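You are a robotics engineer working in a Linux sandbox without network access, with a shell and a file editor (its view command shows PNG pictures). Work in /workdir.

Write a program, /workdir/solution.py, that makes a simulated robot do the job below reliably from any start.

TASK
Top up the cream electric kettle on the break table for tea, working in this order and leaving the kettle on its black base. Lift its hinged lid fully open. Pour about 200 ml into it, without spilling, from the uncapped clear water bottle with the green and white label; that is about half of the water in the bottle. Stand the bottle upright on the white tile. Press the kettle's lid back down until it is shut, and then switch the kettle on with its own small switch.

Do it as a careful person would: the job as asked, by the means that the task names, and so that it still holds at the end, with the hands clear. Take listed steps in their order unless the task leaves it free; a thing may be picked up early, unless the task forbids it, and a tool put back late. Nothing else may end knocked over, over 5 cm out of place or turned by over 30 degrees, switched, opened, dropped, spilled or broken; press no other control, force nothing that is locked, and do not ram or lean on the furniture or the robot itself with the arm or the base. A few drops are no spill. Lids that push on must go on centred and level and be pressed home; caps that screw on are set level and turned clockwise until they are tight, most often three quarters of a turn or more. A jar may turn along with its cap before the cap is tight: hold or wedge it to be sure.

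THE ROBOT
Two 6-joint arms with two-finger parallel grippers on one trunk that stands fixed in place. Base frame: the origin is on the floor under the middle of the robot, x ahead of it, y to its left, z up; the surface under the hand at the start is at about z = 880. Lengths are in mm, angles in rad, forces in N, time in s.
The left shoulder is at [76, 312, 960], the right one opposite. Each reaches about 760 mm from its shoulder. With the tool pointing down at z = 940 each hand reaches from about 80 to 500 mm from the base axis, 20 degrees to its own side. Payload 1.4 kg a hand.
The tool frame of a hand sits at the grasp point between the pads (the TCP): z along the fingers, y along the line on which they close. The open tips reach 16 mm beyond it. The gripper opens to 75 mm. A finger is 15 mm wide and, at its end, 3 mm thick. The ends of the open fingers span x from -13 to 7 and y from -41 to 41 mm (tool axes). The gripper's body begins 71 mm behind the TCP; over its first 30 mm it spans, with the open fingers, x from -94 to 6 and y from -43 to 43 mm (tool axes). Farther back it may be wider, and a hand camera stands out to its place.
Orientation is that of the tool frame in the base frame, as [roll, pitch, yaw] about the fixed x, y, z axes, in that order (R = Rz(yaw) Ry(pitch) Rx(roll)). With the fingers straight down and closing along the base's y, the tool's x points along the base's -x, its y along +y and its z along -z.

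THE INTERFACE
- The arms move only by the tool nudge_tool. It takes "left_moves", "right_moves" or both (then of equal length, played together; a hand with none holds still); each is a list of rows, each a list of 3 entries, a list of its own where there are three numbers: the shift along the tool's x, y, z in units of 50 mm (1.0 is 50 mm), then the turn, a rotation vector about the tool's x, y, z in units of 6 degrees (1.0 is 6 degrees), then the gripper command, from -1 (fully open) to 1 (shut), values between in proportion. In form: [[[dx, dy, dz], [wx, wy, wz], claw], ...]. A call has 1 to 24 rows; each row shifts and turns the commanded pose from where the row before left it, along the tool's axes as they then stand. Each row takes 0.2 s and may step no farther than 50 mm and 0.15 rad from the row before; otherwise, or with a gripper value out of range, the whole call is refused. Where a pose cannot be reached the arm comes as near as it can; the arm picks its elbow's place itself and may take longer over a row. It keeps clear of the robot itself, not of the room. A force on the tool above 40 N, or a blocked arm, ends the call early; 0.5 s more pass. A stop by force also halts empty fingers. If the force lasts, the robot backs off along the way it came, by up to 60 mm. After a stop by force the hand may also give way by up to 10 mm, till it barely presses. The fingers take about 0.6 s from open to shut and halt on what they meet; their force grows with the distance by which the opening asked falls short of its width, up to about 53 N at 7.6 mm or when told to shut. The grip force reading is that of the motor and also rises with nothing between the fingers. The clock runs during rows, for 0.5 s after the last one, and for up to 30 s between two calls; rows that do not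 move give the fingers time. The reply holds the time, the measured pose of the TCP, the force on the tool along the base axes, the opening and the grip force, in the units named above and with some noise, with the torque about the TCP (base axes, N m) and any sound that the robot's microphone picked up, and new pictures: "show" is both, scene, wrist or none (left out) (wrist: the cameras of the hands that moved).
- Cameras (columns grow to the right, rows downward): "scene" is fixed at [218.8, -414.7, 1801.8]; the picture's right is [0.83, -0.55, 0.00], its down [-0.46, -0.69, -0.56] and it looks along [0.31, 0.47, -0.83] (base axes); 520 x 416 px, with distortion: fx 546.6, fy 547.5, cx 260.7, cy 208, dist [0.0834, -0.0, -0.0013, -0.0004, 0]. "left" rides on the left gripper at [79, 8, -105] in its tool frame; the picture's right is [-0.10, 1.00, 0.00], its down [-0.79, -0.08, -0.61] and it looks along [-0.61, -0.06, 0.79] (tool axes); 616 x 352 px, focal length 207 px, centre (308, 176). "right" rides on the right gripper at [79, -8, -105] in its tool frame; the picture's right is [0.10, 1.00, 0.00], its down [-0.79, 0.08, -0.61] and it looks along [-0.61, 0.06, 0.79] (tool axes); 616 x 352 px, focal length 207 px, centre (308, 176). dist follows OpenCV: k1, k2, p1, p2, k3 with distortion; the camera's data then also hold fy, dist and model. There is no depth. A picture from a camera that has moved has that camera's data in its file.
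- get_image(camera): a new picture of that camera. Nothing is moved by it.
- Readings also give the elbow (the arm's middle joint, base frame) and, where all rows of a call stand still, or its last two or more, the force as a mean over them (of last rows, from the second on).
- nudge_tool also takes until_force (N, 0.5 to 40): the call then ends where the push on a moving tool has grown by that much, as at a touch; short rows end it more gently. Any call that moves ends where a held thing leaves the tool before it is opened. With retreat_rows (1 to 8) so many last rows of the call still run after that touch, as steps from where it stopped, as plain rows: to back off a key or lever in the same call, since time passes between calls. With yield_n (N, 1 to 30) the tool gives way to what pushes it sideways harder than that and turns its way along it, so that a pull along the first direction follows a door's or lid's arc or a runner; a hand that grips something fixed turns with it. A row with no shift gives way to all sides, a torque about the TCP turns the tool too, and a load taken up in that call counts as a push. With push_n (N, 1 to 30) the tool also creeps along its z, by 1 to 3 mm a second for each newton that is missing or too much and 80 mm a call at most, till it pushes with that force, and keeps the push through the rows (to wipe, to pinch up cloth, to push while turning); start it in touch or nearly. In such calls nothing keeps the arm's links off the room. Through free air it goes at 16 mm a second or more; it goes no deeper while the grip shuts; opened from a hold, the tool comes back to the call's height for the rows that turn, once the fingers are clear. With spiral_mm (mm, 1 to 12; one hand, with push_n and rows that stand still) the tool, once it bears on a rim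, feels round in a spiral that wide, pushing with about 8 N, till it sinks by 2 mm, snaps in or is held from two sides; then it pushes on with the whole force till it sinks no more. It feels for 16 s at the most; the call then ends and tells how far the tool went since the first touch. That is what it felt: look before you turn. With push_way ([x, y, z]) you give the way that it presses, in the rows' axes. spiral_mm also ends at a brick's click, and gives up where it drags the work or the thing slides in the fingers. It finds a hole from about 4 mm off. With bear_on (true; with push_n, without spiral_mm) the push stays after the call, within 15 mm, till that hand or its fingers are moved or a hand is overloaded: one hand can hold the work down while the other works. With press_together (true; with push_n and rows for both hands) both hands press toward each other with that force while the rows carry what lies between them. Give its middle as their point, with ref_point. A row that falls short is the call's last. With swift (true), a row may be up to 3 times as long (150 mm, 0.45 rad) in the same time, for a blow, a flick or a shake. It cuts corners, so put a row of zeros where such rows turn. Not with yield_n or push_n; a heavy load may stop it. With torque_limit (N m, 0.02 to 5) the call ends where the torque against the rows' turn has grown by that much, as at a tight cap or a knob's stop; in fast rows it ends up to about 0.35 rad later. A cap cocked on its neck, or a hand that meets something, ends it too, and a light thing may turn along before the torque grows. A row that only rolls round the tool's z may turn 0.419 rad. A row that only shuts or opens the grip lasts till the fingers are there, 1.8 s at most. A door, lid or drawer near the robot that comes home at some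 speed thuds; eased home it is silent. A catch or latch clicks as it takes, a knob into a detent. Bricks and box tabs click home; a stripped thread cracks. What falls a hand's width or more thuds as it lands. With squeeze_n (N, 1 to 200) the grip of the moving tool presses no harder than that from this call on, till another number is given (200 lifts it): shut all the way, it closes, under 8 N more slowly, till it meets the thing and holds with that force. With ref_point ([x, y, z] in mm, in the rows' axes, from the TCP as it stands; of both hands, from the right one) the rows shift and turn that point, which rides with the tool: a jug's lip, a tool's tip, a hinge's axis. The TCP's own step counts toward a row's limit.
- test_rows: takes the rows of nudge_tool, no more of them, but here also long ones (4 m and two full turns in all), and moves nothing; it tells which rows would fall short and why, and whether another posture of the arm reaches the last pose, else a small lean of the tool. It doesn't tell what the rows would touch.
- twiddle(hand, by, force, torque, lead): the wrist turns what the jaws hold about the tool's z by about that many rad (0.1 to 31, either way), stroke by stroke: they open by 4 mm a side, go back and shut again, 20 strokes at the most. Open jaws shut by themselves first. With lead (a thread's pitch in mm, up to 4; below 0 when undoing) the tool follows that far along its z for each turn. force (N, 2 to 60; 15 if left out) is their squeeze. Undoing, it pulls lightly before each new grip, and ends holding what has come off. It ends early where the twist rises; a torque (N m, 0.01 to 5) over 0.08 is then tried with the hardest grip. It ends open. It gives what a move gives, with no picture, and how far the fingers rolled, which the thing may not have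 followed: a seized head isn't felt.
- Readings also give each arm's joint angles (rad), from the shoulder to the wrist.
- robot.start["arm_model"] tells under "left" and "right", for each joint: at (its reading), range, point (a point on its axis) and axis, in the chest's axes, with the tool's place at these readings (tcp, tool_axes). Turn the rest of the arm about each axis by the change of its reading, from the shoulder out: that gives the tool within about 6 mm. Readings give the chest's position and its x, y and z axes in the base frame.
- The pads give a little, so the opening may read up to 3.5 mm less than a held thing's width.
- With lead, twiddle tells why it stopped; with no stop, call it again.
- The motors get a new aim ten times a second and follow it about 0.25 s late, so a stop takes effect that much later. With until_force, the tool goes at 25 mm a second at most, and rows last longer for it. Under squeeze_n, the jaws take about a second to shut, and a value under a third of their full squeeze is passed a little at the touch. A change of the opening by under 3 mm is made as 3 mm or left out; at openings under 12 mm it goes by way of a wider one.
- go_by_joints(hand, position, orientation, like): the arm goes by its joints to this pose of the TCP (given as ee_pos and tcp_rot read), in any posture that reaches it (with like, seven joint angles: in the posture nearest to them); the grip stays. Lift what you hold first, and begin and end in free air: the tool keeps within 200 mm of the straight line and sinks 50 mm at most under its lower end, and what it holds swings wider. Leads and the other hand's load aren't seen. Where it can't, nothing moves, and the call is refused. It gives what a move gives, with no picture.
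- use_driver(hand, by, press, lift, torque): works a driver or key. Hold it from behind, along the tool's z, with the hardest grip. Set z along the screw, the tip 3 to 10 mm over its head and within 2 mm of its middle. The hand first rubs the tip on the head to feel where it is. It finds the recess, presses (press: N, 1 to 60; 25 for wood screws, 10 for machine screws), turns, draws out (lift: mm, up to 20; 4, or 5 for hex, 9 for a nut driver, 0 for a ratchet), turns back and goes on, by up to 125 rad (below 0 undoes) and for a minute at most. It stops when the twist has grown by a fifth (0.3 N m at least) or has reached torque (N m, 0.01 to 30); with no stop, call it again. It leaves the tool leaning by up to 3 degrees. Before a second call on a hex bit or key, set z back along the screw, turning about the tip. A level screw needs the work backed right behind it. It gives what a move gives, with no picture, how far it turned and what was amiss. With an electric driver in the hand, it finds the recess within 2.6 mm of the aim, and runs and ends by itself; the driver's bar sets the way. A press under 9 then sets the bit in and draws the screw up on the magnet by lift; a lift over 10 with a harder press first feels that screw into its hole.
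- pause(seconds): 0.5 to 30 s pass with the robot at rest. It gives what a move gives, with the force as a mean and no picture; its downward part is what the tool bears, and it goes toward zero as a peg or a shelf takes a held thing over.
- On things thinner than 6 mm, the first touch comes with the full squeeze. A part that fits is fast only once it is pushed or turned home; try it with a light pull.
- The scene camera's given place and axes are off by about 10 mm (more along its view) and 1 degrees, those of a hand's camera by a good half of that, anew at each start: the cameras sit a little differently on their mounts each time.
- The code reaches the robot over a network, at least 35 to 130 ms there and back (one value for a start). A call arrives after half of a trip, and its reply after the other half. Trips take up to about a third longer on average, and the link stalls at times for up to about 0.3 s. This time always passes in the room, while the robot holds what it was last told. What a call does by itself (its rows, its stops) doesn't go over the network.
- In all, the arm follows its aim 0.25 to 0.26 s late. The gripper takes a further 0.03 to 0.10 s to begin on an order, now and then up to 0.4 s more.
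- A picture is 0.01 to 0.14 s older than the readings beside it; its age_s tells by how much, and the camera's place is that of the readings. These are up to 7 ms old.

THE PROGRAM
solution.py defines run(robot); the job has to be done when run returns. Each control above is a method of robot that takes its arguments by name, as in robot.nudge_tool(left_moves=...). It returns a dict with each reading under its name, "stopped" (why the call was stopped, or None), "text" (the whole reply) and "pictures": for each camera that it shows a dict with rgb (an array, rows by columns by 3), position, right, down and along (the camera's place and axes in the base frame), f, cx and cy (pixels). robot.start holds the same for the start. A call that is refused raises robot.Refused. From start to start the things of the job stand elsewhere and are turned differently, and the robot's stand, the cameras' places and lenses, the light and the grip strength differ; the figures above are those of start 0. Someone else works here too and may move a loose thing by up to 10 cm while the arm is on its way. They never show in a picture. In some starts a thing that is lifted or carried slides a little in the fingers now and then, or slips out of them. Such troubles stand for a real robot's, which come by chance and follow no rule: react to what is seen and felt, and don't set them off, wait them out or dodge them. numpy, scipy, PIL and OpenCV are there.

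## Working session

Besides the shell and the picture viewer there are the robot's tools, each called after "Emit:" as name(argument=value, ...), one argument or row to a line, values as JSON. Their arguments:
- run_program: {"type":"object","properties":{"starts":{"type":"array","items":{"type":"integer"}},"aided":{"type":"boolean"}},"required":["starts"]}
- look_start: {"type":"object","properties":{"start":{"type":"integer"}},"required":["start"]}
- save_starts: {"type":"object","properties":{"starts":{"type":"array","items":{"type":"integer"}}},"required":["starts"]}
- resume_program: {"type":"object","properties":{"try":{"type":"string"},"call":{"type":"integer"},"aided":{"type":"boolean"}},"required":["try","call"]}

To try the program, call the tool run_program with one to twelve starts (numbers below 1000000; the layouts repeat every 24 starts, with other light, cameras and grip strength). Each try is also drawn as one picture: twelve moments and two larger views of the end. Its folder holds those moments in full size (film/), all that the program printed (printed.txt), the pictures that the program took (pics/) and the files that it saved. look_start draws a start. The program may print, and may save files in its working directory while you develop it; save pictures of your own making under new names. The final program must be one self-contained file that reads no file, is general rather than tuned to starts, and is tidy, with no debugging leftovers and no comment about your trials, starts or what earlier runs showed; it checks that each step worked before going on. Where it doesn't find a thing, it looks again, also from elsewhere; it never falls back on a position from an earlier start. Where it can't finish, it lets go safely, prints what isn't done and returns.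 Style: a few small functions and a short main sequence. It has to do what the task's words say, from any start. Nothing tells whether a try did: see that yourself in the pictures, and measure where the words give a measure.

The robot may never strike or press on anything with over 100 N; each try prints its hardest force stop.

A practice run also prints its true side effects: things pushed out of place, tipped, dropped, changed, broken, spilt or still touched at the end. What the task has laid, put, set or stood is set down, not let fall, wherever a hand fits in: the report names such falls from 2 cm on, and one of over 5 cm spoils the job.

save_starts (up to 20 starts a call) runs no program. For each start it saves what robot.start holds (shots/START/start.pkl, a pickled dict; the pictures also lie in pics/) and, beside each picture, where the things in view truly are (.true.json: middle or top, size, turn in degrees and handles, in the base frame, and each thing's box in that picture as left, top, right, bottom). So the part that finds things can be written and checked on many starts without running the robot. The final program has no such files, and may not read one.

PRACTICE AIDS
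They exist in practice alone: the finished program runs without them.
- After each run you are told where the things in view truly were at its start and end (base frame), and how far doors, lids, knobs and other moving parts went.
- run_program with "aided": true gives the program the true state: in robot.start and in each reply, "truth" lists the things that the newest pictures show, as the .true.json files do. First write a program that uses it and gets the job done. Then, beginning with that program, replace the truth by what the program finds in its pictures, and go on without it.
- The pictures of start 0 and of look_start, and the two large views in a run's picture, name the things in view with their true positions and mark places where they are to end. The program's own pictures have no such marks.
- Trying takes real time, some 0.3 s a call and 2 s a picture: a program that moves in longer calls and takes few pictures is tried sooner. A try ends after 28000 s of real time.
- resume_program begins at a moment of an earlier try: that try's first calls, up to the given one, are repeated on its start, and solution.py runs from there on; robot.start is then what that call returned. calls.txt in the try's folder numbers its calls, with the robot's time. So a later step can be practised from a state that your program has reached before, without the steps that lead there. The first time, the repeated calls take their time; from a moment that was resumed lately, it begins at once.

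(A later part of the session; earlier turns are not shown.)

```bash
cd /workdir; cat src/c_arm.py src/e_plan.py
```

```text
# ---------------------------------------------------------------- driving an arm

class Arm:
    """One arm. Its joints are soft, so each command is offset by the give that the load will cause."""
    STIFFNESS = np.array([80, 80, 80, 10, 10, 10]) * 1000.0

    def __init__(self, robot, side):
        self.robot, self.side = robot, side
        self.chain = Chain(robot.start["arm_model"][side], robot.start["chest position"])
        self.heard, self.errors, self.trim = "", np.zeros(6), np.zeros(6)
        self.read(robot.start)
        self.command, self.goal, self.grip = self.reading, self.reading, -1.0
        self.weight, self.centre, self.push = 0, np.zeros(3), 0
        camera = np.eye(4)
        camera[:3] = np.transpose([robot.start["pictures"][side][key] for key in ("right", "down", "along", "position")])
        seat = inv(self.chain.tool(self.reading)) @ camera
        self.seat = pose(seat[:3, 3], turn_of(seat))

    def read(self, reply):
        """The tool's pose is read more steadily than the joints are, so the posture is taken from it."""
        tool = pose(reply[self.side + "_ee_pos"], Rotation.from_euler("xyz", reply[self.side + "_tcp_rot"]).as_rotvec())
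        joints = np.array(reply[self.side + "_joint angles"])[Chain.JOINTS]
        self.reading = self.chain.solve(tool, joints, joints[:, None] + [-0.05, 0.05])[0]
        self.opening = reply[self.side + "_opening"]
        self.heard += " ".join(line for line in reply["text"].splitlines() if line.startswith("heard"))

    @property
    def posture(self):
        return self.reading + self.errors

    @property
    def tool(self):
        return self.chain.tool(self.posture)

    def levers(self, q, spot):
        """The torque at each joint that holds up one newton at a spot in the tool's frame."""
        tool, points, axes = self.chain.forward(q)
        return np.cross(axes, place(tool, [spot]) - points)[..., 2]

    def commands(self, q):
        torque = self.weight * self.levers(q, self.centre) - self.push * self.levers(q, np.zeros(3))
        return np.clip(q - self.errors + self.trim + torque / self.STIFFNESS, *(self.chain.limits + [0.01, -0.01]).T)

    def play(self, commands, still=2, **options):
        """Go through the commands row by row."""
        tools = self.chain.tool(np.vstack([self.command, commands]))
        rows = [[(move[:3, 3] / 50).tolist(), (turn_of(move) / (6 * DEG)).tolist(), self.grip]
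                for move in inv(tools[:-1]) @ tools[1:]] + [[[0, 0, 0], [0, 0, 0], self.grip]] * still
        self.check(self.robot.nudge_tool(**{self.side + "_moves": rows}, **options), commands[-1])

    def jump(self, command):
        """Send the arm to a nearby command by its joints. This also clears the errors that rows add up."""
        tool = self.chain.tool(command)
        try:
            reply = self.robot.go_by_joints(hand=self.side, position=tool[:3, 3].tolist(), like=np.insert(command, 2, 0).tolist(),
                                            orientation=Rotation.from_matrix(tool[:3, :3]).as_euler("xyz").tolist())
        except self.robot.Refused:
            return self.play(command[None])
        self.check(reply, command)

    def check(self, reply, command):
        """Did the arm get there? Rows also end as blocked where it merely sags, so the readings have to bear that out."""
        self.read(reply)
        self.command, stopped = command, reply["stopped"] or "out of reach" in reply["text"] and "out of reach"
        lag = norm((self.chain.tool(command) - self.chain.tool(self.reading))[:3, 3])
        if stopped and "blocked" in stopped and lag < 25:
            self.command = self.reading
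        elif stopped or lag > 50 + 10 * (self.weight + self.push):
            self.trim, self.push, self.goal = np.zeros(6), 0, self.posture
            self.command = self.commands(self.goal)
            raise Trouble(f"the {self.side} arm stopped early: {stopped or 'it is held up'}")

    def drive(self, postures, speed):
        """Go through the postures at up to speed mm a row. A load makes the arm sag too far for rows: it goes by joints."""
        self.goal = postures[-1]
        commands = np.vstack([self.command, self.commands(postures)])
        tools = self.chain.tool(commands)
        moves = inv(tools[:-1]) @ tools[1:]
        run = np.r_[0, np.cumsum(np.maximum(norm(moves[:, :3, 3], axis=1), 300 * norm(turn_of(moves), axis=1)) + 1e-6)]
        along = interp1d(run / run[-1], commands, axis=0)
        if self.weight:
            for mark in np.linspace(0, 1, int(run[-1] / speed / 2) + 2)[1:]:
                self.jump(along(mark))
            return
        calls = int(run[-1] / speed / 14) + 1
        ease = np.linspace(0, 1, int(1.5 * run[-1] / speed / calls) + 2)[1:]
        for call in range(calls):
            self.play(along((call + ease ** 2 * (3 - 2 * ease)) / calls))

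    def follow(self, poses, speed=12):
        """Take the tool through poses that lie close together."""
        postures, misses = self.chain.solve(np.reshape(poses, (-1, 4, 4)), self.posture)
        if misses.max() > 6:
            raise Trouble(f"the {self.side} arm cannot reach far enough")
        self.drive(postures, speed)

    def slide(self, goal, speed=12):
        """Take the tool along a straight line."""
        start = self.chain.tool(self.goal)
        steps = np.linspace(0, 1, 6)[1:, None]
        self.follow(pose(start[:3, 3] + steps * (goal - start)[:3, 3], steps * turn_of(goal @ inv(start)))
                    @ pose(turn=turn_of(start)), speed)

    def settle(self, within=1.5):
        """Make up for the joints' friction till the tool is where it was sent."""
        for _ in range(4):
            if norm((self.tool - self.chain.tool(self.goal))[:3, 3]) < within:
                break
            self.trim = (self.trim + 0.7 * (self.goal - self.posture)).clip(-0.05, 0.05)
            self.drive(self.goal[None], 10)

    def set_grip(self, opening, squeeze=200):
        self.grip = 1 - opening / 37.5
        self.play(self.command[None], still=6, squeeze_n=squeeze)

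    def weigh(self, repeats=10):
        """The load in grams, from the wrist's give. Nodding it up and down cancels the joint's friction."""
        rest, gives = self.command, []
        for way in (1, -1) * repeats:
            self.jump(rest + [0, 0, 0, way * 1.6 * DEG, 0, 0])
            gives.append((self.command - self.reading)[3])
        self.jump(rest)
        return np.mean(gives) * self.STIFFNESS[3] / self.levers(self.posture, self.centre)[3] / GRAM

    def balls(self, q, opening):
        """Centres and radii of balls that enclose the arm and its hand."""
        tool, points, _ = self.chain.forward(q)
        links = [points[..., i, :] * (1 - t) + points[..., i + 1, :] * t for i in (1, 2) for t in np.arange(1, 6) / 5]
        half = opening / 2
        hand = np.array([(x, side * y, z, r) for side in (-1, 1) for x, y, z, r in (
            (-3, half + 2, 7, 9), (-10, half + 4, -12, 16), (-20, half + 9, -38, 24), (-16, half + 8, -65, 25),
            (-48, half + 8, -65, 25), (-72, 20, -88, 28), (-20, 20, -90, 28))]
            + [(-44, 0, -130, 40), (30, 0, -125, 20), (79, self.seat[1, 3], -110, 24)])
        centres = np.concatenate([np.stack(links, -2), points[..., 4:, :], place(tool, hand[:, :3])], -2)
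        return centres, np.r_[[42] * 12, hand[:, 3]]


# ---------------------------------------------------------------- keeping clear

# Upright rounded boxes: middle x and y, half length and half width, radius, top above the table.
ROOM = [(100, 0, 500, 900, 0, TILE_TOP),  # table; the room is measured from the kettle's base
        (350, 0, 200, 900, 0, 900),  # wall and sockets
        (-200, -470, 207, 256, 0, 275), (-420, -600, 30, 110, 0, 275),  # microwave and its handle
        (-100, 252, 0, 0, 46, 113), (-280, 332, 0, 0, 60, 82), (-280, 472, 0, 0, 60, 82), (72, 552, 55, 130, 0, 190)]
UNSEEN_ROOM = [(800, 0, 500, 900, 0, 270)]
TRUNK = [(0, 0, 60, 170, 30, 60)]
KETTLE = [(0, 0, 0, 0, 90, 30), (0, 0, 0, 0, 79, 90), (0, 0, 0, 0, 73, 150), (0, 2, 0, 0, 66, 211),
          (0, -95, 0, 32, 12, 205), (0, 55, 0, 0, 26, 211)]
LID = {0: [(0, 0, 0, 0, 58, 222), (0, 13, 0, 0, 12, 241)], LID_OPEN: [(0, -60, 48, 8, 12, 337)]}
BOTTLE = [(0, 0, 0, 0, 33, 145), (0, 0, 0, 0, 25, 175), (0, 0, 0, 0, 16, BOTTLE_TOP)]
BOTTLE_BALLS = np.array([(0, 0, 34, 38), (0, 0, 80, 34), (0, 0, 125, 34), (0, 0, 165, 24), (0, 0, 200, 18)])


def gaps(centres, radii, frame, boxes):
    """The least distance from the balls to each of the boxes."""
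    boxes, centres = np.array(boxes, float), place(inv(frame), centres)[..., None, :]
    outside = abs(centres[..., :2] - boxes[:, :2]) - boxes[:, 2:4]
    aside = norm(np.maximum(outside, 0), axis=-1) + np.minimum(outside.max(-1), 0) - boxes[:, 4]
    above = centres[..., 2] - boxes[:, 5]
    distance = np.hypot(np.maximum(aside, 0), np.maximum(above, 0)) + np.minimum(np.maximum(aside, above), 0)
    return (distance - radii[:, None]).min(-2)


class Cell(Scene):
    """The scene, with moves that keep clear of what is in it."""

    def __init__(self, robot):
        super().__init__(robot)
        self.poured, self.full, self.stand = 0, None, None
        self.random = np.random.default_rng(0)

    def clearance(self, arm, q, opening, hold=None, touch=""):
        """For each posture, the gap to each obstacle but the one to be touched. Hold: a bottle's pose in the hand."""
        centres, radii = arm.balls(q, opening)
        if hold is not None:
            centres = np.concatenate([centres, place(arm.chain.tool(q) @ hold, BOTTLE_BALLS[:, :3])], -2)
            radii = np.r_[radii, BOTTLE_BALLS[:, 3]]
        obstacles = [(pose(TABLE * Z), UNSEEN_ROOM)]
        if "kettle" in self.known:
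            obstacles = [(pose(self.belief["room"][:3]), ROOM), (self.frame("kettle"), KETTLE + LID[self.lid] * (touch != "lid"))]
        if "bottle" in self.known and "bottle" not in self.carried and touch != "bottle":
            obstacles.append((self.frame("bottle"), BOTTLE))
        other = self.arms[SIDES[arm.side == "left"]]
        others, other_radii = other.balls(other.posture, other.opening)
        apart = norm(centres[..., None, :] - others[3::2], axis=-1) - radii[:, None] - other_radii[3::2] - 20
        return np.concatenate([gaps(centres, radii, *obstacle) for obstacle in obstacles]
                              + [gaps(centres[..., 10:, :], radii[10:], pose(TABLE * Z), TRUNK), apart.min((-1, -2))[..., None]], -1)

    def hold(self, arm):
        """The bottle's pose in the arm's tool frame, if it holds it."""
        if self.carried.get("bottle", ("",))[0] == arm.side:
            return inv(arm.tool) @ self.frame("bottle")

    def rate(self, arm, poses, opening, **how):
        """A cost for each of several runs of tool poses: infinite if out of reach or in something's way."""
        q, misses = arm.chain.solve(poses)
        room = self.clearance(arm, q, opening, **how).min(1)
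        strain = 30 * (q[..., 4] - np.pi / 2) ** 2 + 300 * np.maximum(0.9 - q[..., 2], 0) + 20 * misses
        cost = (np.maximum(40 - room, 0) ** 2).sum(1) / 4 + strain.max(1)
        return np.where((room.min(1) > 0) & (misses.max(1) < 3), cost, np.inf)

    def route(self, arm, goal):
        """A smooth path of postures to the goal that stays clear of things and keeps a held bottle upright."""
        start, hold, t = arm.posture, self.hold(arm), np.linspace(0, 1, 30)[:, None]
        ends = self.clearance(arm, np.array([start, goal]), arm.opening, hold).min(0)
        bends, spread = np.zeros((1, 2, 6)), 0.4
        for _ in range(16):
            paths = start + (goal - start) * t + 3 * t * (1 - t) * ((1 - t) * bends[:, :1] + t * bends[:, 1:])
            paths[:, 1:] = paths[:, 1:].clip(*arm.chain.easy.T)
            room, tools = self.clearance(arm, paths, arm.opening, hold), arm.chain.tool(paths)
            tilt = np.zeros(paths.shape[:2]) if hold is None else np.arccos((tools @ hold)[..., 2, 2].clip(-1, 1)) / DEG
            strides = norm(np.gradient(tools[..., :3, 3], axis=1), axis=-1) + 100 * norm(np.gradient(paths, axis=1), axis=-1)
            danger = (np.maximum(50 - room, 0) ** 2 + 30 * np.maximum(np.minimum(ends, 25) - room, 0) ** 2).sum(-1)
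            order = np.argsort((strides * (200 + danger + 10 * np.maximum(tilt - 15, 0) ** 2)).sum(1))
            if len(bends) == 1 and (room >= np.minimum(ends, 45) - 1).all() and tilt.max() < 15:
                break
            spread = spread if len(bends) == 1 else 0.6 * spread + 0.45 * bends[order[:8]].std(0)
            bends = np.vstack([bends[order[:3]], bends[order[:8]].mean(0) + spread * self.random.normal(size=(50, 2, 6))])
        if (room[order[0]] < np.minimum(ends, 12) - 4).any() or tilt[order[0]].max() > 35:
            raise Trouble(f"no clear way for the {arm.side} arm")
        return paths[order[0]]

    def travel(self, arm, goal):
        arm.trim = np.zeros(6)
        arm.drive(self.route(arm, arm.chain.solve(goal)[0])[1:], 22 if arm.weight else 35)
        arm.jump(arm.command)
```

```bash
cd /workdir; cat src/d_see.py
```

```text
# ---------------------------------------------------------------- seeing

def sample(image, pixels):
    pixels = pixels.astype(np.float32)
    return cv2.remap(image, pixels[..., 0], pixels[..., 1], cv2.INTER_LINEAR)


class View:
    """A hand camera's picture, as slopes of brightness and yellowness."""

    def __init__(self, side, picture):
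        self.side, self.focal = side, picture["f"]
        self.centre = np.array([picture["cx"], picture["cy"]]) - 0.5
        rgb = picture["rgb"].astype(np.float32)
        self.size = np.array(rgb.shape[1::-1])
        colour = np.dstack([rgb.mean(2), rgb[..., 0] - rgb[..., 2]]) * (200 / float(np.percentile(rgb, 90)))
        smooth = cv2.GaussianBlur(rgb, (0, 0), 1.2) + 15
        self.yellowness, self.greenness = colour[..., 1].copy(), np.log(smooth[..., 1] / smooth[..., 0])
        self.sharp, soft = (np.dstack([cv2.Sobel(cv2.GaussianBlur(colour, (0, 0), blur), -1, *way, scale=1 / 8)
                                       for way in ((1, 0), (0, 1))]) for blur in (0.5, 1.3))
        self.soft = soft / np.sqrt((soft ** 2).sum(2, keepdims=True) + 5 ** 2)

    def pixels(self, points):
        """Where points, given in the camera's frame, lie in the picture."""
        return points[..., :2] / np.maximum(points[..., 2:], 10) * self.focal + self.centre

    def depths(self, seen_shapes):
        """A depth picture of shapes that stand at the given poses before the camera."""
        depth = np.full(self.size[::-1], np.inf, np.float32)
        faces = np.vstack([place(frame, shape.corners[shape.facing(inv(frame)[:3, 3])]) for shape, frame in seen_shapes])
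        faces = faces[faces[..., 2].min(1) > 10]
        far, corners = faces[..., 2].max(1), np.rint(self.pixels(faces)).astype(np.int32)
        for i in np.argsort(-far):
            cv2.fillConvexPoly(depth, corners[i], far[i])
        return depth

    def outline(self, shape, frame, cover):
        """The shape's visible outline: points, pixels, normals and the slopes expected there."""
        distance = norm(place(frame, shape.middles[::8]), axis=1).mean()
        points, ways, contrast = shape.outline(inv(frame)[:3, 3], 2.5 * distance / self.focal)
        seen = place(frame, points)
        pixels = self.pixels(seen)
        along = self.pixels(place(frame, points + ways)) - pixels
        stretch = norm(along, axis=1, keepdims=True)
        normals = along[:, ::-1] * [1, -1] / (stretch + 1e-9)
        weight = np.minimum(stretch * distance / self.focal, 1) / np.maximum(norm(contrast, axis=1, keepdims=True), 70)
        slopes = (normals[:, :, None] * (contrast * weight)[:, None]).reshape(-1, 4)
        column, row = np.rint(pixels.clip(0, self.size - 1)).astype(int).T
        visible = ((pixels > 3) & (pixels < self.size - 4)).all(1) & (seen[:, 2] > 30)
        visible &= cover[row, column] > seen[:, 2] - 5
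        return points[visible], pixels[visible], normals[visible], slopes[visible]

    def best_shift(self, pixels, slopes, reach):
        """How well an outline fits the picture at best when shifted by up to reach pixels, and that shift."""
        if len(pixels) < 10:
            return 0, np.zeros(2)
        steps = np.arange(-(reach // 2), reach // 2 + 1) * 2
        shifts = np.stack(np.meshgrid(steps, steps), -1).reshape(-1, 2)
        fits = sample(self.soft, pixels + shifts[:, None]).reshape(len(shifts), -1) @ slopes.ravel()
        return fits.max(), shifts[fits.argmax()]

    def edges(self, pixels, normals, slopes, reach):
        """How far along its normal each outline point finds its edge, and how clearly (0 to 1)."""
        steps = np.arange(-reach, reach + 0.1, 0.5)
        found = sample(self.sharp, pixels[:, None] + steps[:, None] * normals[:, None])
        response = (found * slopes[:, None]).sum(-1)
        rows = np.arange(len(pixels))
        best = (response * np.exp(-0.5 * (steps / reach) ** 2)).argmax(1).clip(1, len(steps) - 2)
        before, peak, after = (response[rows, best + k] for k in (-1, 0, 1))
        offsets = steps[best] + (0.25 * (after - before) / np.maximum(2 * peak - before - after, 1e-6)).clip(-0.5, 0.5)
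        return offsets, np.maximum(peak, 0) / np.hypot(norm(found[rows, best], axis=1), 8)


class Belief:
    """Mean and covariance of all that is uncertain, six numbers for each name."""

    def __init__(self, names):
        self.part = {name: slice(6 * i, 6 * i + 6) for i, name in enumerate(names)}
        self.mean, self.cov = np.zeros(6 * len(names)), np.zeros((6 * len(names),) * 2)

    def __getitem__(self, name):
        return self.mean[..., self.part[name]]

    def frame(self, name):
        return pose(self[name][..., :3], self[name][..., 3:])

    def but(self, mean, cov):
        other = copy(self)
        other.mean, other.cov = mean, cov
        return other

    def loosened(self, name, spread):
        cov = self.cov.copy()
        cov[self.part[name], self.part[name]] += np.diag(np.square(spread))
        return self.but(self.mean, cov)

    def reset(self, name, value, spread):
        mean, cov, part = self.mean.copy(), self.cov.copy(), self.part[name]
        mean[part], cov[part], cov[:, part] = value, 0, 0
        return self.but(mean, cov).loosened(name, spread)

    def tied(self, name, source):
        order = np.arange(len(self.mean))
        order[self.part[name]] = order[self.part[source]]
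        return self.but(self.mean[order], self.cov[np.ix_(order, order)])

    def updated(self, guess, slopes, misses, weights, tolerance):
        """The belief after measurements that are linearised at the guess; outliers count little."""
        change = guess.mean - self.mean
        misses = misses + slopes @ change
        for _ in range(5):
            weighted = slopes.T * (weights / (1 + ((misses - slopes @ change) / tolerance) ** 2))
            cov = np.linalg.solve(np.eye(len(change)) + self.cov @ weighted @ slopes, self.cov)
            change = cov @ weighted @ misses
        return self.but(self.mean + change, (cov + cov.T) / 2)


# x range, y range, step and turns to search through; the share of the outline that confirms a thing, and that finds it
Search = namedtuple("Search", "x y step turns confirms finds")
SEARCH = {"kettle": Search((550, 900), (-400, 250), 50, (-30, 0, 30), 0.35, 0.5),
          "tile": Search((300, 700), (-400, 300), 30, range(0, 180, 12), 0.25, 0.42),
          "bottle": Search((330, 760), (-380, 320), 15, (0,), 0.17, 0.3)}


class Scene:
    """Where the things stand and where the hands truly are."""

    def __init__(self, robot):
        self.robot, self.arms = robot, {side: Arm(robot, side) for side in SIDES}
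        self.belief = Belief([*SIDES, *(side + " camera" for side in SIDES), *SEARCH, "room"])
        for side in SIDES:
            self.belief = self.belief.loosened(side, np.array([0.7, 1, 1.5, 2.5, 2, 2.5]) * DEG)
            self.belief = self.belief.loosened(side + " camera", [3.5, 3.5, 6] + [0.3 * DEG] * 3)
        self.shapes = {"kettle": kettle_shape(0), "tile": tile_shape(), "bottle": bottle_shape()}
        self.known, self.carried, self.views, self.lid, self.label = set(), {}, [], 0, None
        self.pictured = {side: arm.reading for side, arm in self.arms.items()}

    def tool(self, side, belief):
        return self.arms[side].chain.tool(self.arms[side].reading + belief[side])

    def frame(self, name, belief=None):
        belief = belief or self.belief
        if name not in self.carried:
            return belief.frame(name)
        side, hold = self.carried[name]
        return self.tool(side, belief) @ hold

    def camera(self, view, belief):
        return self.tool(view.side, belief) @ self.arms[view.side].seat @ belief.frame(view.side + " camera")

    def seen(self, view, name, belief):
        return inv(self.camera(view, belief)) @ self.frame(name, belief)

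    def accept(self, belief):
        self.belief = belief
        for side, arm in self.arms.items():
            arm.errors = belief[side]

    def photograph(self, sides=SIDES):
        """Take new pictures. The reading errors of an arm that has moved may have changed a little."""
        self.views = [View(side, self.robot.get_image(camera=side)["pictures"][side]) for side in sides]
        for side, arm in self.arms.items():
            moved = min(norm(arm.reading - self.pictured[side]) / 0.5 + 0.1, 1)
            self.belief = self.belief.loosened(side, [moved * (0.3 if arm.weight else 0.15) * DEG] * 6)
            self.pictured[side] = arm.reading
            for name, shape in hand_shapes(arm.opening).items():
                name = f"{side} {name}"
                self.shapes[name], self.carried[name] = shape, (side, np.eye(4))
                self.known.add(name)

    def covers(self, name, views=None):
        """For each picture, the depths of all that may hide the thing."""
        return {view: cv2.erode(view.depths([(self.shapes[other], self.seen(view, other, self.belief))
                                             for other in sorted(self.known - {name})]), np.ones((5, 5)))
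                for view in views or self.views}

    def slopes(self, view, name, points, belief):
        """How the points move in the picture with each number of the belief."""
        count = len(belief.mean)
        nudged = belief.but(belief.mean + 1e-4 * np.eye(count + 1, count, -1), None)
        pixels = view.pixels(place(self.seen(view, name, nudged), points))
        return np.moveaxis(pixels[1:] - pixels[0], 0, -1) / 1e-4

    def doubt(self, view, name, belief):
        """By how many pixels the thing may lie off its expected place in the picture."""
        slopes = self.slopes(view, name, self.shapes[name].middles.mean(0, keepdims=True), belief)[0]
        return np.clip(3 * np.sqrt(np.diag(slopes @ belief.cov @ slopes.T).max()), 2, 44)

    def fit(self, name, shape, covers, prior, reach=None):
        """Fit the outline to the pictures. Gives the share of it that lies on edges, and the new belief."""
        belief, share = prior, 0
        for turn, near in enumerate((5, 4, 3, 2, 2)):
            found, length = [], 25
            for view, cover in covers.items():
                frame = self.seen(view, name, belief)
                points, pixels, normals, slopes = view.outline(shape, frame, np.minimum(cover, view.depths([(shape, frame)])))
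                if len(points) >= 10:
                    shift = view.best_shift(pixels, slopes, 0 if turn else reach or self.doubt(view, name, prior))[1]
                    offsets, clear = view.edges(pixels + shift, normals, slopes, near)
                    found.append((np.einsum("pa,pas->ps", normals, self.slopes(view, name, points, belief)),
                                  offsets + normals @ shift, clear))
                    length += norm(slopes, axis=1).sum()
            if not found:
                return 0, prior
            slopes, misses, clear = map(np.concatenate, zip(*found))
            share = (clear * np.exp(-0.5 * misses ** 2)).sum() / length
            belief = prior.updated(belief, slopes, misses, clear ** 2, near / 3 if turn else 6)
        return share, belief

    def likely_places(self, name, covers, reach):
        """The few places on the table where the thing's outline fits the pictures best."""
        x, y, step, turns = SEARCH[name][:4]
        places = np.array(list(product(range(*x, step), range(*y, step), [TABLE], [0], [0], np.radians(turns))))
        fits, lengths = np.zeros(len(places)), np.full(len(places), 25.0)
        for view, cover in covers.items():
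            for i, frame in enumerate(inv(self.camera(view, self.belief)) @ pose(places[:, :3], places[:, 3:])):
                _, pixels, _, slopes = view.outline(self.shapes[name], frame, cover)
                fits[i] += view.best_shift(pixels, slopes, reach)[0]
                lengths[i] += norm(slopes, axis=1).sum()
        places = places[np.argsort(-fits / lengths)]
        for _ in range(4):
            yield places[0]
            places = places[norm(places - places[0], axis=1) > 1.5 * step]

    def confirm(self, name):
        """Is the thing in the pictures where it is expected? Gives the share of its outline found there, else 0."""
        if name not in self.known:
            return 0
        share, belief = self.fit(name, self.shapes[name], self.covers(name), self.belief)
        if share < SEARCH[name].confirms:
            return 0
        self.accept(belief)
        return share

    def find(self, name):
        """Is the thing in the pictures, where it is expected or anywhere else on the table?"""
        search, before = SEARCH[name], self.belief
        best = self.confirm(name)
        if best < search.finds:
            covers, reach = self.covers(name), 36 if name == "kettle" else search.step / 3
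            spread = [search.step, search.step] + ([3, 0, 0, 0] if name == "bottle" else [1, 0, 0, 12 * DEG])
            for spot in self.likely_places(name, covers, reach):
                share, belief = self.fit(name, self.shapes[name], covers, before.reset(name, spot, spread), reach)
                if share > max(search.finds, best + 0.04):
                    best = share
                    self.accept(belief.tied("room", name) if name == "kettle" and name not in self.known else belief)
            if best:
                self.known.add(name)
        return best > 0

    def calibrate_cameras(self):
        """Find from the fingers in the pictures how each camera sits on its hand."""
        for view in self.views:
            name = view.side + " fingers"
            share, belief = self.fit(name, self.shapes[name], self.covers(name, [view]), self.belief)
            if share > 0.45:
                self.accept(belief)

    def label_prints(self, view, holds):
        """The edges of the green print that the picture shows on the label, for each pose of the bottle in the hand."""
        eye = inv(self.arms[view.side].seat @ self.belief.frame(view.side + " camera"))
        green = sample(view.greenness, view.pixels(place(eye @ holds, LABEL)))
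        prints = np.tanh((green[:, 19:] - green[:, :-19]) / 0.08)
        return prints / (norm(prints, axis=1, keepdims=True) + 1e-6)

    def track_bottle(self, view):
        """Follow the label's print to see how the bottle has slid in the fingers. Is the print found?"""
        slides = np.array(list(product(range(-6, 9, 2), range(-16, 5), range(-12, 13, 2))))
        holds = inv(GRIP) @ pose(slides[:, :2] @ [X, Z]) @ swing(GRIP[:3, 3], np.outer(slides[:, 2] * DEG, Y))
        matches = self.label_prints(view, holds) @ self.label
        best = (matches - 0.01 * ((slides / [6, 12, 8]) ** 2).sum(1)).argmax()
        self.match = matches[best]
        if matches[best] > 0.45:
            self.carried["bottle"] = view.side, holds[best]
        return matches[best] > 0.45

    def lid_angle(self):
        """Whether the lid is seen shut or open: its angle, or None if the pictures do not tell."""
        covers = self.covers("kettle")
        for angle in (LID_OPEN, 0):
            if self.fit("kettle", Shape(*lid_parts(angle)), covers, self.belief, 2)[0] > 0.22:
                self.expect_lid(angle)
                return angle

    def expect_lid(self, angle):
        self.lid, self.shapes["kettle"] = angle, kettle_shape(angle)

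    def lamp_is_lit(self):
        """Does the blue lamp on the switch shine in the newest picture?"""
        view = self.views[0]
        spot = place(self.seen(view, "kettle", self.belief), [SWITCH_LAMP])[0]
        size = int(24 * view.focal / spot[2])
        patch = cv2.getRectSubPix(view.yellowness, (size, size), tuple(view.pixels(spot)))
        return np.percentile(patch, 5) < -15
```

```bash
cd /workdir; cat src/f_task.py
```

```text
# ---------------------------------------------------------------- looking round

# Tool poses above everything on the table: x, distance from the middle, z, pitch, roll.
REST = (270, 170, 1185, 49, 0)
LOOKOUTS = [(280, 170, 1190, 38, 0), (380, 190, 1205, 35, 25), (320, 150, 1200, 44, -30), REST,
            (300, 130, 1190, 42, 20), (390, 250, 1200, 34, 0), (280, 230, 1185, 45, -15), REST]


def look_from(cell, arm, lookout=REST):
    x, y, z, pitch, roll = lookout
    side = 1 if arm.side == "left" else -1
    yaw = np.arctan2(-50 - side * y, 650 - x) / DEG
    cell.travel(arm, aim((x, side * y, z), yaw, pitch, side * roll))


def raise_arms(cell):
    """Draw each hand up and back in its own upright plane, which is free."""
    for arm in cell.arms.values():
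        arm.drive(np.linspace(arm.posture, [arm.posture[0], -0.25, 1.2, 1.45, np.pi / 2, 0], 10), 35)


def survey(cell, names, least=1):
    """Look from at least so many places, and from more till all the named things are seen."""
    missing = list(names)
    for count, lookout in enumerate(LOOKOUTS, 1):
        for arm in cell.arms.values():
            look_from(cell, arm, lookout)
        cell.photograph()
        cell.calibrate_cameras()
        for name in names:
            if name == "kettle" or count >= least and "kettle" in cell.known:
                if cell.find(name) and name in missing:
                    missing.remove(name)
        if count >= least and not missing:
            break
    for arm in cell.arms.values():
        look_from(cell, arm)
    if missing:
        raise Trouble("cannot see the " + " or the ".join(missing))


def approach(cell, name, runs, rate, sides=SIDES, watch=False):
    """Bring the best suited hand to the first pose of the best run, given in the thing's frame, and look again.

    Starts anew where the thing has been moved meanwhile. Gives the arm and the run.
    """
    for _ in range(4):
        frame = cell.frame(name)
        costs = np.array([rate(cell.arms[side], frame @ runs) for side in sides])
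        if np.isinf(costs.min()):
            raise Trouble(f"no free way to the {name}")
        side, best = np.unravel_index(costs.argmin(), costs.shape)
        arm = cell.arms[sides[side]]
        cell.travel(arm, frame @ runs[best, 0])
        cell.photograph(SIDES if watch else [arm.side])
        if name != "kettle":
            cell.confirm("kettle")
        seen = cell.find(name)
        if seen and norm((cell.frame(name) - frame)[:3, 3]) < 30:
            return arm, runs[best]
        look_from(cell, arm)
        if not seen:
            survey(cell, ["kettle", name][name == "kettle":])
    raise Trouble(f"the {name} is not where it was seen")


# ---------------------------------------------------------------- the lid

def lid_turn(angles):
    return swing(HINGE, np.multiply.outer(angles, DEG * X))


def swing_lid(cell, end):
    """Take the lid by its knob, turn it about its hinge to the end angle, let go and draw back."""
    start, away = cell.lid, pose((-28, 0, -90))
    grips = np.array([aim(KNOB, yaw, pitch) @ pose(-short * Z)
                      for yaw, pitch, short in product(range(-30, 55, 5), (-7, -2, 3, 8), (0, 8))])
    arc = lid_turn(np.linspace(start, end, 4)) @ grips[:, None]
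    runs = np.concatenate([arc[:, :1] @ away, arc, arc[:, -1:] @ away], 1)
    shallow = 10 * norm(grips[:, :3, 3] - KNOB, axis=1)
    arm, run = approach(cell, "kettle", runs, lambda arm, poses: cell.rate(arm, poses, 44, touch="lid") + shallow)
    kettle, grip = cell.frame("kettle"), lid_turn(-start) @ run[1]
    arm.set_grip(44)
    arm.slide(kettle @ run[1] @ pose((-6, 0, -22)))
    arm.settle()
    arm.slide(kettle @ run[1])
    arm.settle()
    arm.heard = ""
    try:
        arm.set_grip(0, squeeze=10)
        if arm.opening < 6:
            raise Trouble("the fingers missed the knob")
        arm.follow(kettle @ lid_turn(np.linspace(start, end + 5 if end else -2, 12)) @ grip, 14)
        if end:
            arm.settle(5)
        for arm.push in () if end else (3, 6, 9):
            arm.drive(arm.goal[None], 4)
            if "click" in arm.heard:
                break
        arm.push, arm.trim = 0, np.zeros(6)
        arm.follow(arm.tool, 4)
        cell.expect_lid(end)
    finally:
        arm.set_grip(40)
        arm.slide(arm.tool @ away)
    return arm


def set_lid(cell, angle):
    if cell.lid != angle:
        look_from(cell, swing_lid(cell, angle))
    cell.photograph()
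    cell.confirm("kettle")
    if cell.lid_angle() != angle:
        raise Trouble("the lid is not seen " + ("open" if angle else "shut"))


# ---------------------------------------------------------------- the bottle

GRIP_BACK = np.array([-95, 0, 20])
HEADINGS = pose(turn=np.outer(np.arange(-100, 101, 6) * DEG, Z))
POUR_ML, EMPTY_GRAMS = 200, 15
# The most water (ml) that the bottle keeps at each tilt (degrees).
TILTS, KEPT = [50, 65, 71, 75, 79, 82, 85, 89, 92, 95, 105], [490, 470, 445, 415, 360, 305, 243, 155, 85, 38, 0]


def side_runs(base):
    """For each heading, the hand's poses at a bottle that stands at the base: behind it, at it, and lifted."""
    return base @ HEADINGS[:, None] @ pose([GRIP_BACK, GRIP_BACK / 2, (0, 0, 0), 45 * Z]) @ GRIP


def pour_runs(cell, tilts, hold):
    """For each heading, the hand's poses beside the kettle as the bottle tips to the right, its mouth over the opening."""
    path = [np.interp(tilts, [0, 45, 70, 95], values)
            for values in ([-38, -14, -10, -10], [145, 128, 126, 126], [245, 262, 276, 284])]
    bottles = HEADINGS[:, None] @ pose(np.transpose(path), np.multiply.outer(tilts, DEG * X)) @ pose(-GRIP_HEIGHT * Z)
    slid = place(GRIP @ hold, [BOTTLE_TOP * Z])[0] - BOTTLE_TOP * Z
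    return cell.frame("kettle") @ bottles @ pose(-slid) @ GRIP


def pour_costs(cell, arm, hold):
    return cell.rate(arm, pour_runs(cell, [0, 45, 70, 92], hold), 58, hold=hold, touch="bottle")


def take_bottle(cell):
    """Grip the bottle from the side, with a hand that can also do the rest, and lift it."""
    def rate(arm, poses):
        later = cell.rate(arm, side_runs(pose(cell.belief["tile"][:3] + TILE_TOP * Z)), 75, touch="bottle").min()
        return cell.rate(arm, poses, 75, touch="bottle") + later + pour_costs(cell, arm, inv(GRIP)).min()

    if "bottle" in cell.carried:
        return cell.arms[cell.carried["bottle"][0]]
    for arm in cell.arms.values():
        if arm.opening < 70:
            arm.set_grip(75)
    arm, run = approach(cell, "bottle", side_runs(np.eye(4)), rate, watch=True)
    arm.slide(cell.frame("bottle") @ run[2] @ inv(GRIP) @ pose(GRIP_BACK * [0.6, 0, 0]) @ GRIP)
    arm.settle()
    cell.photograph()
    cell.confirm("kettle")
    if not cell.confirm("bottle"):
        arm.slide(cell.frame("bottle") @ run[0])
        raise Trouble("the bottle is no longer before the hand")
    arm.slide(cell.frame("bottle") @ run[2])
    arm.settle(3)
    arm.set_grip(0, squeeze=24)
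    if not 55 < arm.opening < 68:
        arm.set_grip(75)
        arm.slide(cell.frame("bottle") @ run[0])
        raise Trouble("the fingers missed the bottle")
    cell.stand, hold = cell.frame("bottle") @ run[2] @ inv(GRIP), inv(GRIP)
    cell.carried["bottle"] = arm.side, hold
    cell.photograph([arm.side])
    cell.label = cell.label_prints(cell.views[0], hold[None])[0]
    arm.weight, arm.centre = (420 - cell.poured) * GRAM, place(hold, [70 * Z])[0]
    arm.slide(pose(45 * Z) @ cell.stand @ GRIP, 8)
    return arm


def check_hold(cell, arm):
    """See how the bottle sits in the fingers now. Gives its pose in the hand."""
    cell.photograph(sorted(SIDES, key=lambda side: side != arm.side))
    if arm.opening < 55 or not cell.track_bottle(cell.views[0]):
        raise Trouble("the bottle has slipped")
    cell.confirm("kettle")
    arm.centre = place(cell.hold(arm), [70 * Z])[0]
    return cell.hold(arm)


def weigh_bottle(cell, arm):
    """Hold the bottle upright beside the kettle and weigh it. Gives the heading to pour at."""
    hold = check_hold(cell, arm)
    costs = pour_costs(cell, arm, hold)
    if np.isinf(costs.min()):
        raise Trouble("no free place to pour from")
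    cell.travel(arm, pour_runs(cell, [0], hold)[costs.argmin(), 0])
    grams = arm.weigh()
    check_hold(cell, arm)
    arm.weight, cell.full = np.clip(grams, 100, 520) * GRAM, cell.full or grams
    cell.poured = cell.full - grams
    return costs.argmin()


def tip_bottle(cell, arm, heading, tilt):
    """Tip the bottle slowly to the tilt, let it run out, and right it again."""
    def move(start, end, speed):
        arm.follow(pour_runs(cell, np.linspace(start, end, 6), cell.hold(arm))[heading], speed)

    move(0, 50, 25)
    try:
        check_hold(cell, arm)
        move(50, tilt - 12, 10)
        for stage in (tilt - 6, tilt):
            arm.weight = min(arm.weight, (np.interp(stage, TILTS, KEPT) + EMPTY_GRAMS) * GRAM)
            move(stage - 6, stage, 3)
        arm.read(cell.robot.pause(seconds=6))
    finally:
        move(np.arccos(cell.frame("bottle")[2, 2]) / DEG, 50, 20)
        move(50, 0, 25)


def pour(cell):
    """Pour in a few goes, weighing the bottle in between, till the amount is in the kettle."""
    set_lid(cell, LID_OPEN)
    arm = take_bottle(cell)
    heading = weigh_bottle(cell, arm)
    kept = cell.full - cell.poured - EMPTY_GRAMS
    for _ in range(6):
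        missing = POUR_ML - cell.poured
        if missing < 15:
            return
        if cell.lid_angle() == 0:
            raise Trouble("the lid has fallen shut")
        kept -= missing - 50 if missing > 160 else missing
        tip_bottle(cell, arm, heading, np.interp(kept, KEPT[::-1], TILTS[::-1]))
        heading = weigh_bottle(cell, arm)
    raise Trouble("too little water comes out")


def set_down(cell, arm):
    """Lower the held bottle till it stands at its place, let go and draw back."""
    try:
        arm.slide(cell.stand @ pose(12 * Z) @ inv(cell.hold(arm)))
        arm.settle(2.5)
        arm.slide(cell.stand @ inv(cell.hold(arm)), 4)
        arm.weight, arm.push = 0, 0.5
        arm.drive(arm.goal[None], 4)
    finally:
        release(cell, arm)


def release(cell, arm):
    spot, tool = cell.frame("bottle")[:2, 3], arm.tool
    del cell.carried["bottle"]
    cell.belief = cell.belief.reset("bottle", [*spot, cell.stand[2, 3], 0, 0, 0], [6, 6, 3, 0, 0, 0])
    arm.weight, arm.push, arm.goal = 0, 0, arm.posture
    arm.jump(arm.commands(arm.goal))
    arm.set_grip(75)
    arm.slide(pose(GRIP_BACK[0] * tool[:3, 2] * [1, 1, 0] + GRIP_BACK[2] * Z) @ tool)


def carry_to_tile(cell, arm):
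    for _ in range(3):
        middle = pose(cell.belief["tile"][:3] + TILE_TOP * Z)
        costs = cell.rate(arm, side_runs(middle), 75)
        if np.isinf(costs.min()):
            raise Trouble("no free way to the tile")
        cell.travel(arm, middle @ HEADINGS[costs.argmin()] @ pose(40 * Z) @ inv(cell.hold(arm)))
        cell.stand = middle @ HEADINGS[costs.argmin()]
        check_hold(cell, arm)
        if not cell.find("tile"):
            raise Trouble("cannot see the tile")
        if norm(cell.belief["tile"][:2] - middle[:2, 3]) < 25:
            break
    cell.stand[:3, 3] = cell.belief["tile"][:3] + TILE_TOP * Z


def is_on_tile(cell):
    off = place(inv(cell.frame("tile")), [cell.belief["bottle"][:3]])[0]
    return "bottle" not in cell.carried and abs(off[0]) < 45 and abs(off[1]) < 12


def stand_on_tile(cell):
    if is_on_tile(cell):
        return
    arm = take_bottle(cell)
    carry_to_tile(cell, arm)
    set_down(cell, arm)
    cell.photograph()
    cell.confirm("kettle")
    cell.confirm("bottle")
    look_from(cell, arm)
    cell.photograph()
    if not all([cell.find(name) for name in SEARCH]):
        survey(cell, list(SEARCH))
    if not is_on_tile(cell):
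        raise Trouble("the bottle is not seen on the tile")


# ---------------------------------------------------------------- the switch

def switch_on(cell):
    """Press the switch down with the shut fingertips, more firmly each time till it clicks, and look at its lamp."""
    tips = np.array([aim(SWITCH, yaw, pitch) @ pose((-5, 0, -15))
                     for yaw, pitch in product(range(-60, 66, 6), (32, 42, 52))])
    back = np.array([pose(45 * Z - 40 * tip[:3, 2] * [1, 1, 0]) for tip in tips])
    runs = np.stack([back @ tips, pose(12 * Z) @ tips, pose(-8 * Z) @ tips], 1)
    arm, run = approach(cell, "kettle", runs, lambda arm, poses: cell.rate(arm, poses, 0))
    arm.set_grip(0, squeeze=15)
    kettle = cell.frame("kettle")
    arm.slide(kettle @ run[1])
    arm.settle()
    arm.heard = ""
    for arm.push in (0, 1, 2, 3, 4):
        arm.slide(kettle @ run[2], 4)
        if "click" in arm.heard:
            break
    arm.push = 0
    arm.slide(kettle @ run[1], 8)
    arm.slide(kettle @ run[0])
    cell.photograph([arm.side])
    lit = cell.confirm("kettle") and cell.lamp_is_lit()
    look_from(cell, arm)
    if not lit:
        raise Trouble("the switch's lamp is not lit")


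# ---------------------------------------------------------------- the job

def put_back(cell, arm):
    """Stand the held bottle down. The opening tells how far up the bottle the fingers have slid."""
    if arm.opening < 15:
        return release(cell, arm)
    if arm.opening < 55:
        height = np.interp(arm.opening, [27, 36, 48, 60], [188, 170, 152, 128])
        cell.carried["bottle"] = arm.side, inv(GRIP) @ pose((GRIP_HEIGHT - height) * Z)
    arm.jump(arm.command)
    if norm((cell.frame("bottle") - cell.stand)[:3, 3]) > 60:
        cell.travel(arm, pose(40 * Z) @ cell.stand @ inv(cell.hold(arm)))
    set_down(cell, arm)


def let_go(cell):
    """Stand a held bottle down and bring both hands to rest."""
    if "bottle" in cell.carried:
        put_back(cell, cell.arms[cell.carried["bottle"][0]])
    for arm in cell.arms.values():
        arm.jump(arm.command)
        look_from(cell, arm)


def look_round(cell):
    survey(cell, list(SEARCH), 1 if cell.known >= set(SEARCH) else 4)
    cell.photograph()
    cell.confirm("kettle")
    cell.lid_angle()


def attempt(cell, step):
    """Do the step; after trouble, let go, look round and begin it anew. Gives the trouble that remains."""
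    trouble = None
    for _ in range(4):
        try:
            if trouble:
                let_go(cell)
                look_round(cell)
            return step(cell)
        except (Trouble, cell.robot.Refused) as error:
            trouble = error
    return trouble


STEPS = [("find the things", look_round),
         ("open the lid", lambda cell: set_lid(cell, LID_OPEN)),
         ("pour the water", pour),
         ("stand the bottle on the tile", stand_on_tile),
         ("shut the lid", lambda cell: set_lid(cell, 0)),
         ("switch the kettle on", switch_on)]


def run(robot):
    cell = Cell(robot)
    raise_arms(cell)
    for count, (_, step) in enumerate(STEPS):
        trouble = attempt(cell, step)
        if trouble:
            attempt(cell, let_go)
            print(f"Stopped, as {trouble}. Not done: " + "; ".join(name for name, _ in STEPS[count:]) + ".")
            return
    print(f"Done: about {cell.poured:.0f} ml poured, the lid is shut and the kettle is on.")
```

```bash
cd /workdir; cat dev/hook.py; cat dev/plan.py; cat dev/ed.py; cat dev/summ.py; cat /tmp/s7b.py; ls runs | tail -20
```

```text
# ======== development hooks
import pickle, time, traceback, functools
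np.set_printoptions(precision=1, suppress=True, linewidth=200)
LOG = []; CELL = []; T0 = time.time()
def dbg(*a):
    print(*a, file=open('dbg.txt', 'a'))
def state():
    c = CELL[0]
    return dict(mean=c.belief.mean.copy(), cov=c.belief.cov.copy(), known=set(c.known), carried=dict(c.carried), lid=c.lid,
                arms={s: dict(reading=a.reading, opening=a.opening, goal=a.goal, command=a.command, errors=a.errors, weight=a.weight, trim=a.trim) for s, a in c.arms.items()})
class Spy:
    def __init__(s, robot):
        s.r = robot; s.start = robot.start; s.Refused = robot.Refused; s.tag = ''; s.n = 0; LOG.append(dict(robot.start, tag='start'))
    def __getattr__(s, name):
        def call(**kw):
            if name == 'pause' and 'truth' in s.start: dbg('   TRUE', [(t['tilt'], t['centre']) for t in s.get_image(camera='left').get('truth', []) if t['name'] == 'water bottle'])
            try: r = getattr(s.r, name)(**kw)
            except s.Refused as e: dbg('REFUSED', name, str(e)[:300]); raise
            s.n += 1; LOG.append(dict(r, tag=s.tag, call=name, kw=kw, state=state()))
            if r.get('stopped'): dbg('STOPPED', r['stopped'])
            for l in r['text'].split('\n'):
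                if 'heard' in l or 'short' in l: dbg('   >>', s.n, l[:200])
            return r
        return call
def wrap(owner, name, say):
    f = getattr(owner, name) if owner else globals()[name]
    @functools.wraps(f)
    def g(*a, **k):
        if not owner: dbg(f'== {name} call {len(LOG)} real {time.time()-T0:.0f}'); CELL[0].robot.tag = name
        r = f(*a, **k)
        if say: dbg(f'  {len(LOG)-1} {name}', say(r, *a, **k))
        return r
    setattr(owner, name, g) if owner else globals().__setitem__(name, g)
def err(r, a, *x, **k): return f"{a.side[0]} p {a.tool[:3,3].round()} err {(a.tool-a.chain.tool(a.goal))[:3,3]} rot {turn_of(a.tool@inv(a.chain.tool(a.goal)))/DEG}"
def where(c, n): return f"{c.belief[n][:3]} {c.belief[n][3:]/DEG}"
wrap(Scene, 'find', lambda r, c, n: f"{n} {r} {where(c,n)}")
_fit = Scene.fit
def fit(c, n, shape, covers, prior, reach=None):
    r = _fit(c, n, shape, covers, prior, reach)
    if 'fingers' not in n or r[0] < .45: dbg(f"      fit {n} {''.join(v.side[0] for v in covers)} {'' if reach is None else 'r%d'%reach} {r[0]:.2f}", *([r[1][n][:3], r[1][n][3:]/DEG] if n in prior.part else []))
    LOG[-1].setdefault('fits', []).append((n, r[0], r[1].mean, reach))
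    return r
Scene.fit = fit
wrap(Scene, 'lid_angle', lambda r, c: r); wrap(Scene, 'lamp_is_lit', lambda r, c: r)
wrap(Arm, 'follow', err); wrap(Arm, 'settle', err); wrap(Arm, 'weigh', lambda r, *a: round(r)); wrap(Arm, 'set_grip', lambda r, a, *x, **k: a.opening)
wrap(Cell, 'route', lambda r, c, a, g: f"{a.side[0]} to {a.chain.tool(g)[:3,3].round()} q {g.round(2).tolist()} clear {c.clearance(a,r,a.opening,c.hold(a)).min(1)[[0,-1]]} min {c.clearance(a,r,a.opening,c.hold(a)).min():.0f}")
wrap(Scene, 'track_bottle', lambda r, c, v: f"{c.match:.2f} slid {place(GRIP@c.carried['bottle'][1],[90*Z])[0]-90*Z} {turn_of(GRIP@c.carried['bottle'][1])/DEG}")
for n in HOOKED: wrap(None, n, (lambda r, c, a, h, t: f"asked {t:.1f} poured before {c.poured:.0f}") if n == 'tip_bottle' else None)
STEPS = [(n, globals().get(f.__name__, f)) for n, f in STEPS]
_tinit = Trouble.__init__
def tinit(s, *a): _tinit(s, *a); dbg('TROUBLE', len(LOG), *a)
Trouble.__init__ = tinit
_init = Cell.__init__
def init(c, robot): _init(c, robot); CELL.append(c)
Cell.__init__ = init
_run = run
def run(robot):
    try: _run(Spy(robot))
    except Exception: dbg(traceback.format_exc()); print(traceback.format_exc()[-400:])
    finally:
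        dbg('end real %.0f' % (time.time() - T0), 'errors', {s: a.errors / DEG for s, a in CELL[0].arms.items()}); pickle.dump(LOG, open('log.pkl', 'wb'))
"offline: plan every step on true layouts"
import pickle,sys,time; sys.path.insert(0,'/workdir/dev')
from tab import truth
exec(open('/workdir/final.py').read()); np.set_printoptions(precision=1,suppress=True,linewidth=200)
class Stop(Exception): pass
for n in map(int,sys.argv[1:]):
    R=type('R',(),{})(); R.start=pickle.load(open(f'/workdir/shots/{n}/start.pkl','rb')); c=Cell(R); c.poured=0; T=truth(n); k=T['kettle']['centre']; t=T['white wall tile']; out=[]; t0=time.time(); worst=[]
    def drive(a,q,sp): a.reading=a.goal=q[-1]
    Arm.drive=drive; Arm.set_grip=lambda a,o,squeeze=0: setattr(a,'opening',o if o else 57 if squeeze==0 else 20 if squeeze==10 else 0); Arm.weigh=lambda a:W.pop(0); W=[420,270,220]; Arm.jump=lambda a,q:0; c.views=[0]; c.track_bottle=lambda v:1; c.label_prints=lambda v,h:[0]; Arm.read0=getattr(Arm,'read0',Arm.read); R.pause=lambda seconds:None; c.arms['left'].read=c.arms['right'].read=lambda r:0
    c.photograph=lambda *a:0; c.find=c.confirm=lambda n:1; c.lid_angle=lambda:c.lid; c.lamp_is_lit=lambda:1; c.calibrate_cameras=lambda:0
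    def route(a,g):
        p=Cell.route(c,a,g); r=c.clearance(a,p,a.opening,c.hold(a)); worst.append(r[1:-1].min()); 
        if a.chain.tool(g)[2,3]<1176 or a.chain.tool(g)[0,3]>420: z=a.chain.tool(g)[:3,2]; out.append('%s y%d p%d j3 %.1f c%d/%d l%d'%(a.side[0].upper(),np.arctan2(z[1],z[0])/DEG,-np.arcsin(z[2])/DEG,g[2],r[-1].min(),r.min(),norm(np.diff(a.chain.tool(p)[:,:3,3],axis=0),axis=1).sum()))
        return p
    c.route=route
    try:
        raise_arms(c); [look_from(c,a,LOOKOUTS[0]) for a in c.arms.values()]
        c.belief=c.belief.reset('kettle',[k[0],k[1]+31,880,0,0,0],[0]*6).tied('room','kettle').reset('bottle',[*T['water bottle']['centre'][:2],880,0,0,0],[0]*6).reset('tile',[*t['centre'][:2],880,0,0,t['yaw']*DEG],[0]*6); c.known={'kettle','bottle','tile'}
        survey(c,['kettle'],8); set_lid(c,LID_OPEN); pour(c); stand_on_tile(c); set_lid(c,0); switch_on(c)
    except Trouble as e: out.append('FAIL '+str(e))
    print(n,' | '.join(out),'worst %d'%min(worst),'%.0fs'%(time.time()-t0))
def edit(p,*pairs):
    p='/workdir/src/'+p; s=open(p).read()
    for a,b in pairs:
        if isinstance(a,tuple):
            i=s.index(a[0]); j=s.index(a[1],i) if a[1] else len(s); s=s[:i]+b+s[j:]
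        else:
            assert s.count(a)==1,(p,a,s.count(a)); s=s.replace(a,b)
    open(p,'w').write(s)
"summ.py runprefix: one compact summary for each try"
import pickle,sys,glob,re,numpy as np
for d in sorted(glob.glob(f'/workdir/runs/{sys.argv[1]}*')):
    L=pickle.load(open(d+'/log.pkl','rb')); t=open(d+'/dbg.txt').read()
    held=[(e[s+'_opening'],e[s+'_gripper_force'],s[0]) for e in L[1:] if 'bottle' in e['state']['carried'] and 't' in e for s in [e['state']['carried']['bottle'][0]]]
    h=np.array([x[:2] for x in held]) if held else np.zeros((1,2))
    print(d.split('/')[-1],'arm',''.join(sorted({x[2] for x in held})),'open %.1f..%.1f force med %.0f max %.0f'%(h[:,0].min(),h[:,0].max(),np.median(h[:,1]),h[:,1].max()),
      'w',re.findall(r'weigh (\S+)',t),'tilt',re.findall(r'asked (\S+)',t),'match',min(re.findall(r'track_bottle (\S+)',t),default=0),'clicks',len(re.findall('click',t)),
      'minclear',min(map(int,re.findall(r'\] min (\S+)',t))), re.findall(r'end real \d+',t))
    for l in t.split('\n'):
        if l.startswith(('TROUBLE','REFUSED','Traceback')) or 'heard' in l and 'click' not in l: print('     ',l[:130])
__name__='x'; exec(open('/tmp/s7.py').read())
for short,up in ((8,2),(10,2),(12,2)):
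  for pitch in (-9,-12,-15):
    o=[]
    for yaw in (5,10,15,20,25):
        P=c.frame('kettle')@lid_turn(np.array([0,40,78,82,87]))@(aim(KNOB+up*Z,yaw,pitch)@pose(-short*Z))
        q,m=ch.solve(P); q,m=ch.solve(P,q); q,m=ch.solve(P,q); room=c.clearance(a,q,44,touch='lid').min(1)
        o.append(f"y{yaw}: m {m[2]:.0f},{m[3]:.0f},{m[4]:.0f} q2 {q[0,2]:.2f},{q[2,2]:.2f},{q[3,2]:.2f} r{room.min():.0f}")
    print(short,pitch,' | '.join(o))
P=c.frame('kettle')@lid_turn(np.array([0,40,78,82,87]))@(aim(KNOB+2*Z,15,-12)@pose(-12*Z)); print(ch.solve(P))
013_start11
014_start0
014_start1
014_start12
015_start0
015_start10
015_start12
015_start2
015_start3
015_start4
015_start5
015_start6
016_start12
017_start12
018_start10
018_start12
018_start13
018_start3
018_start5
018_start9
```

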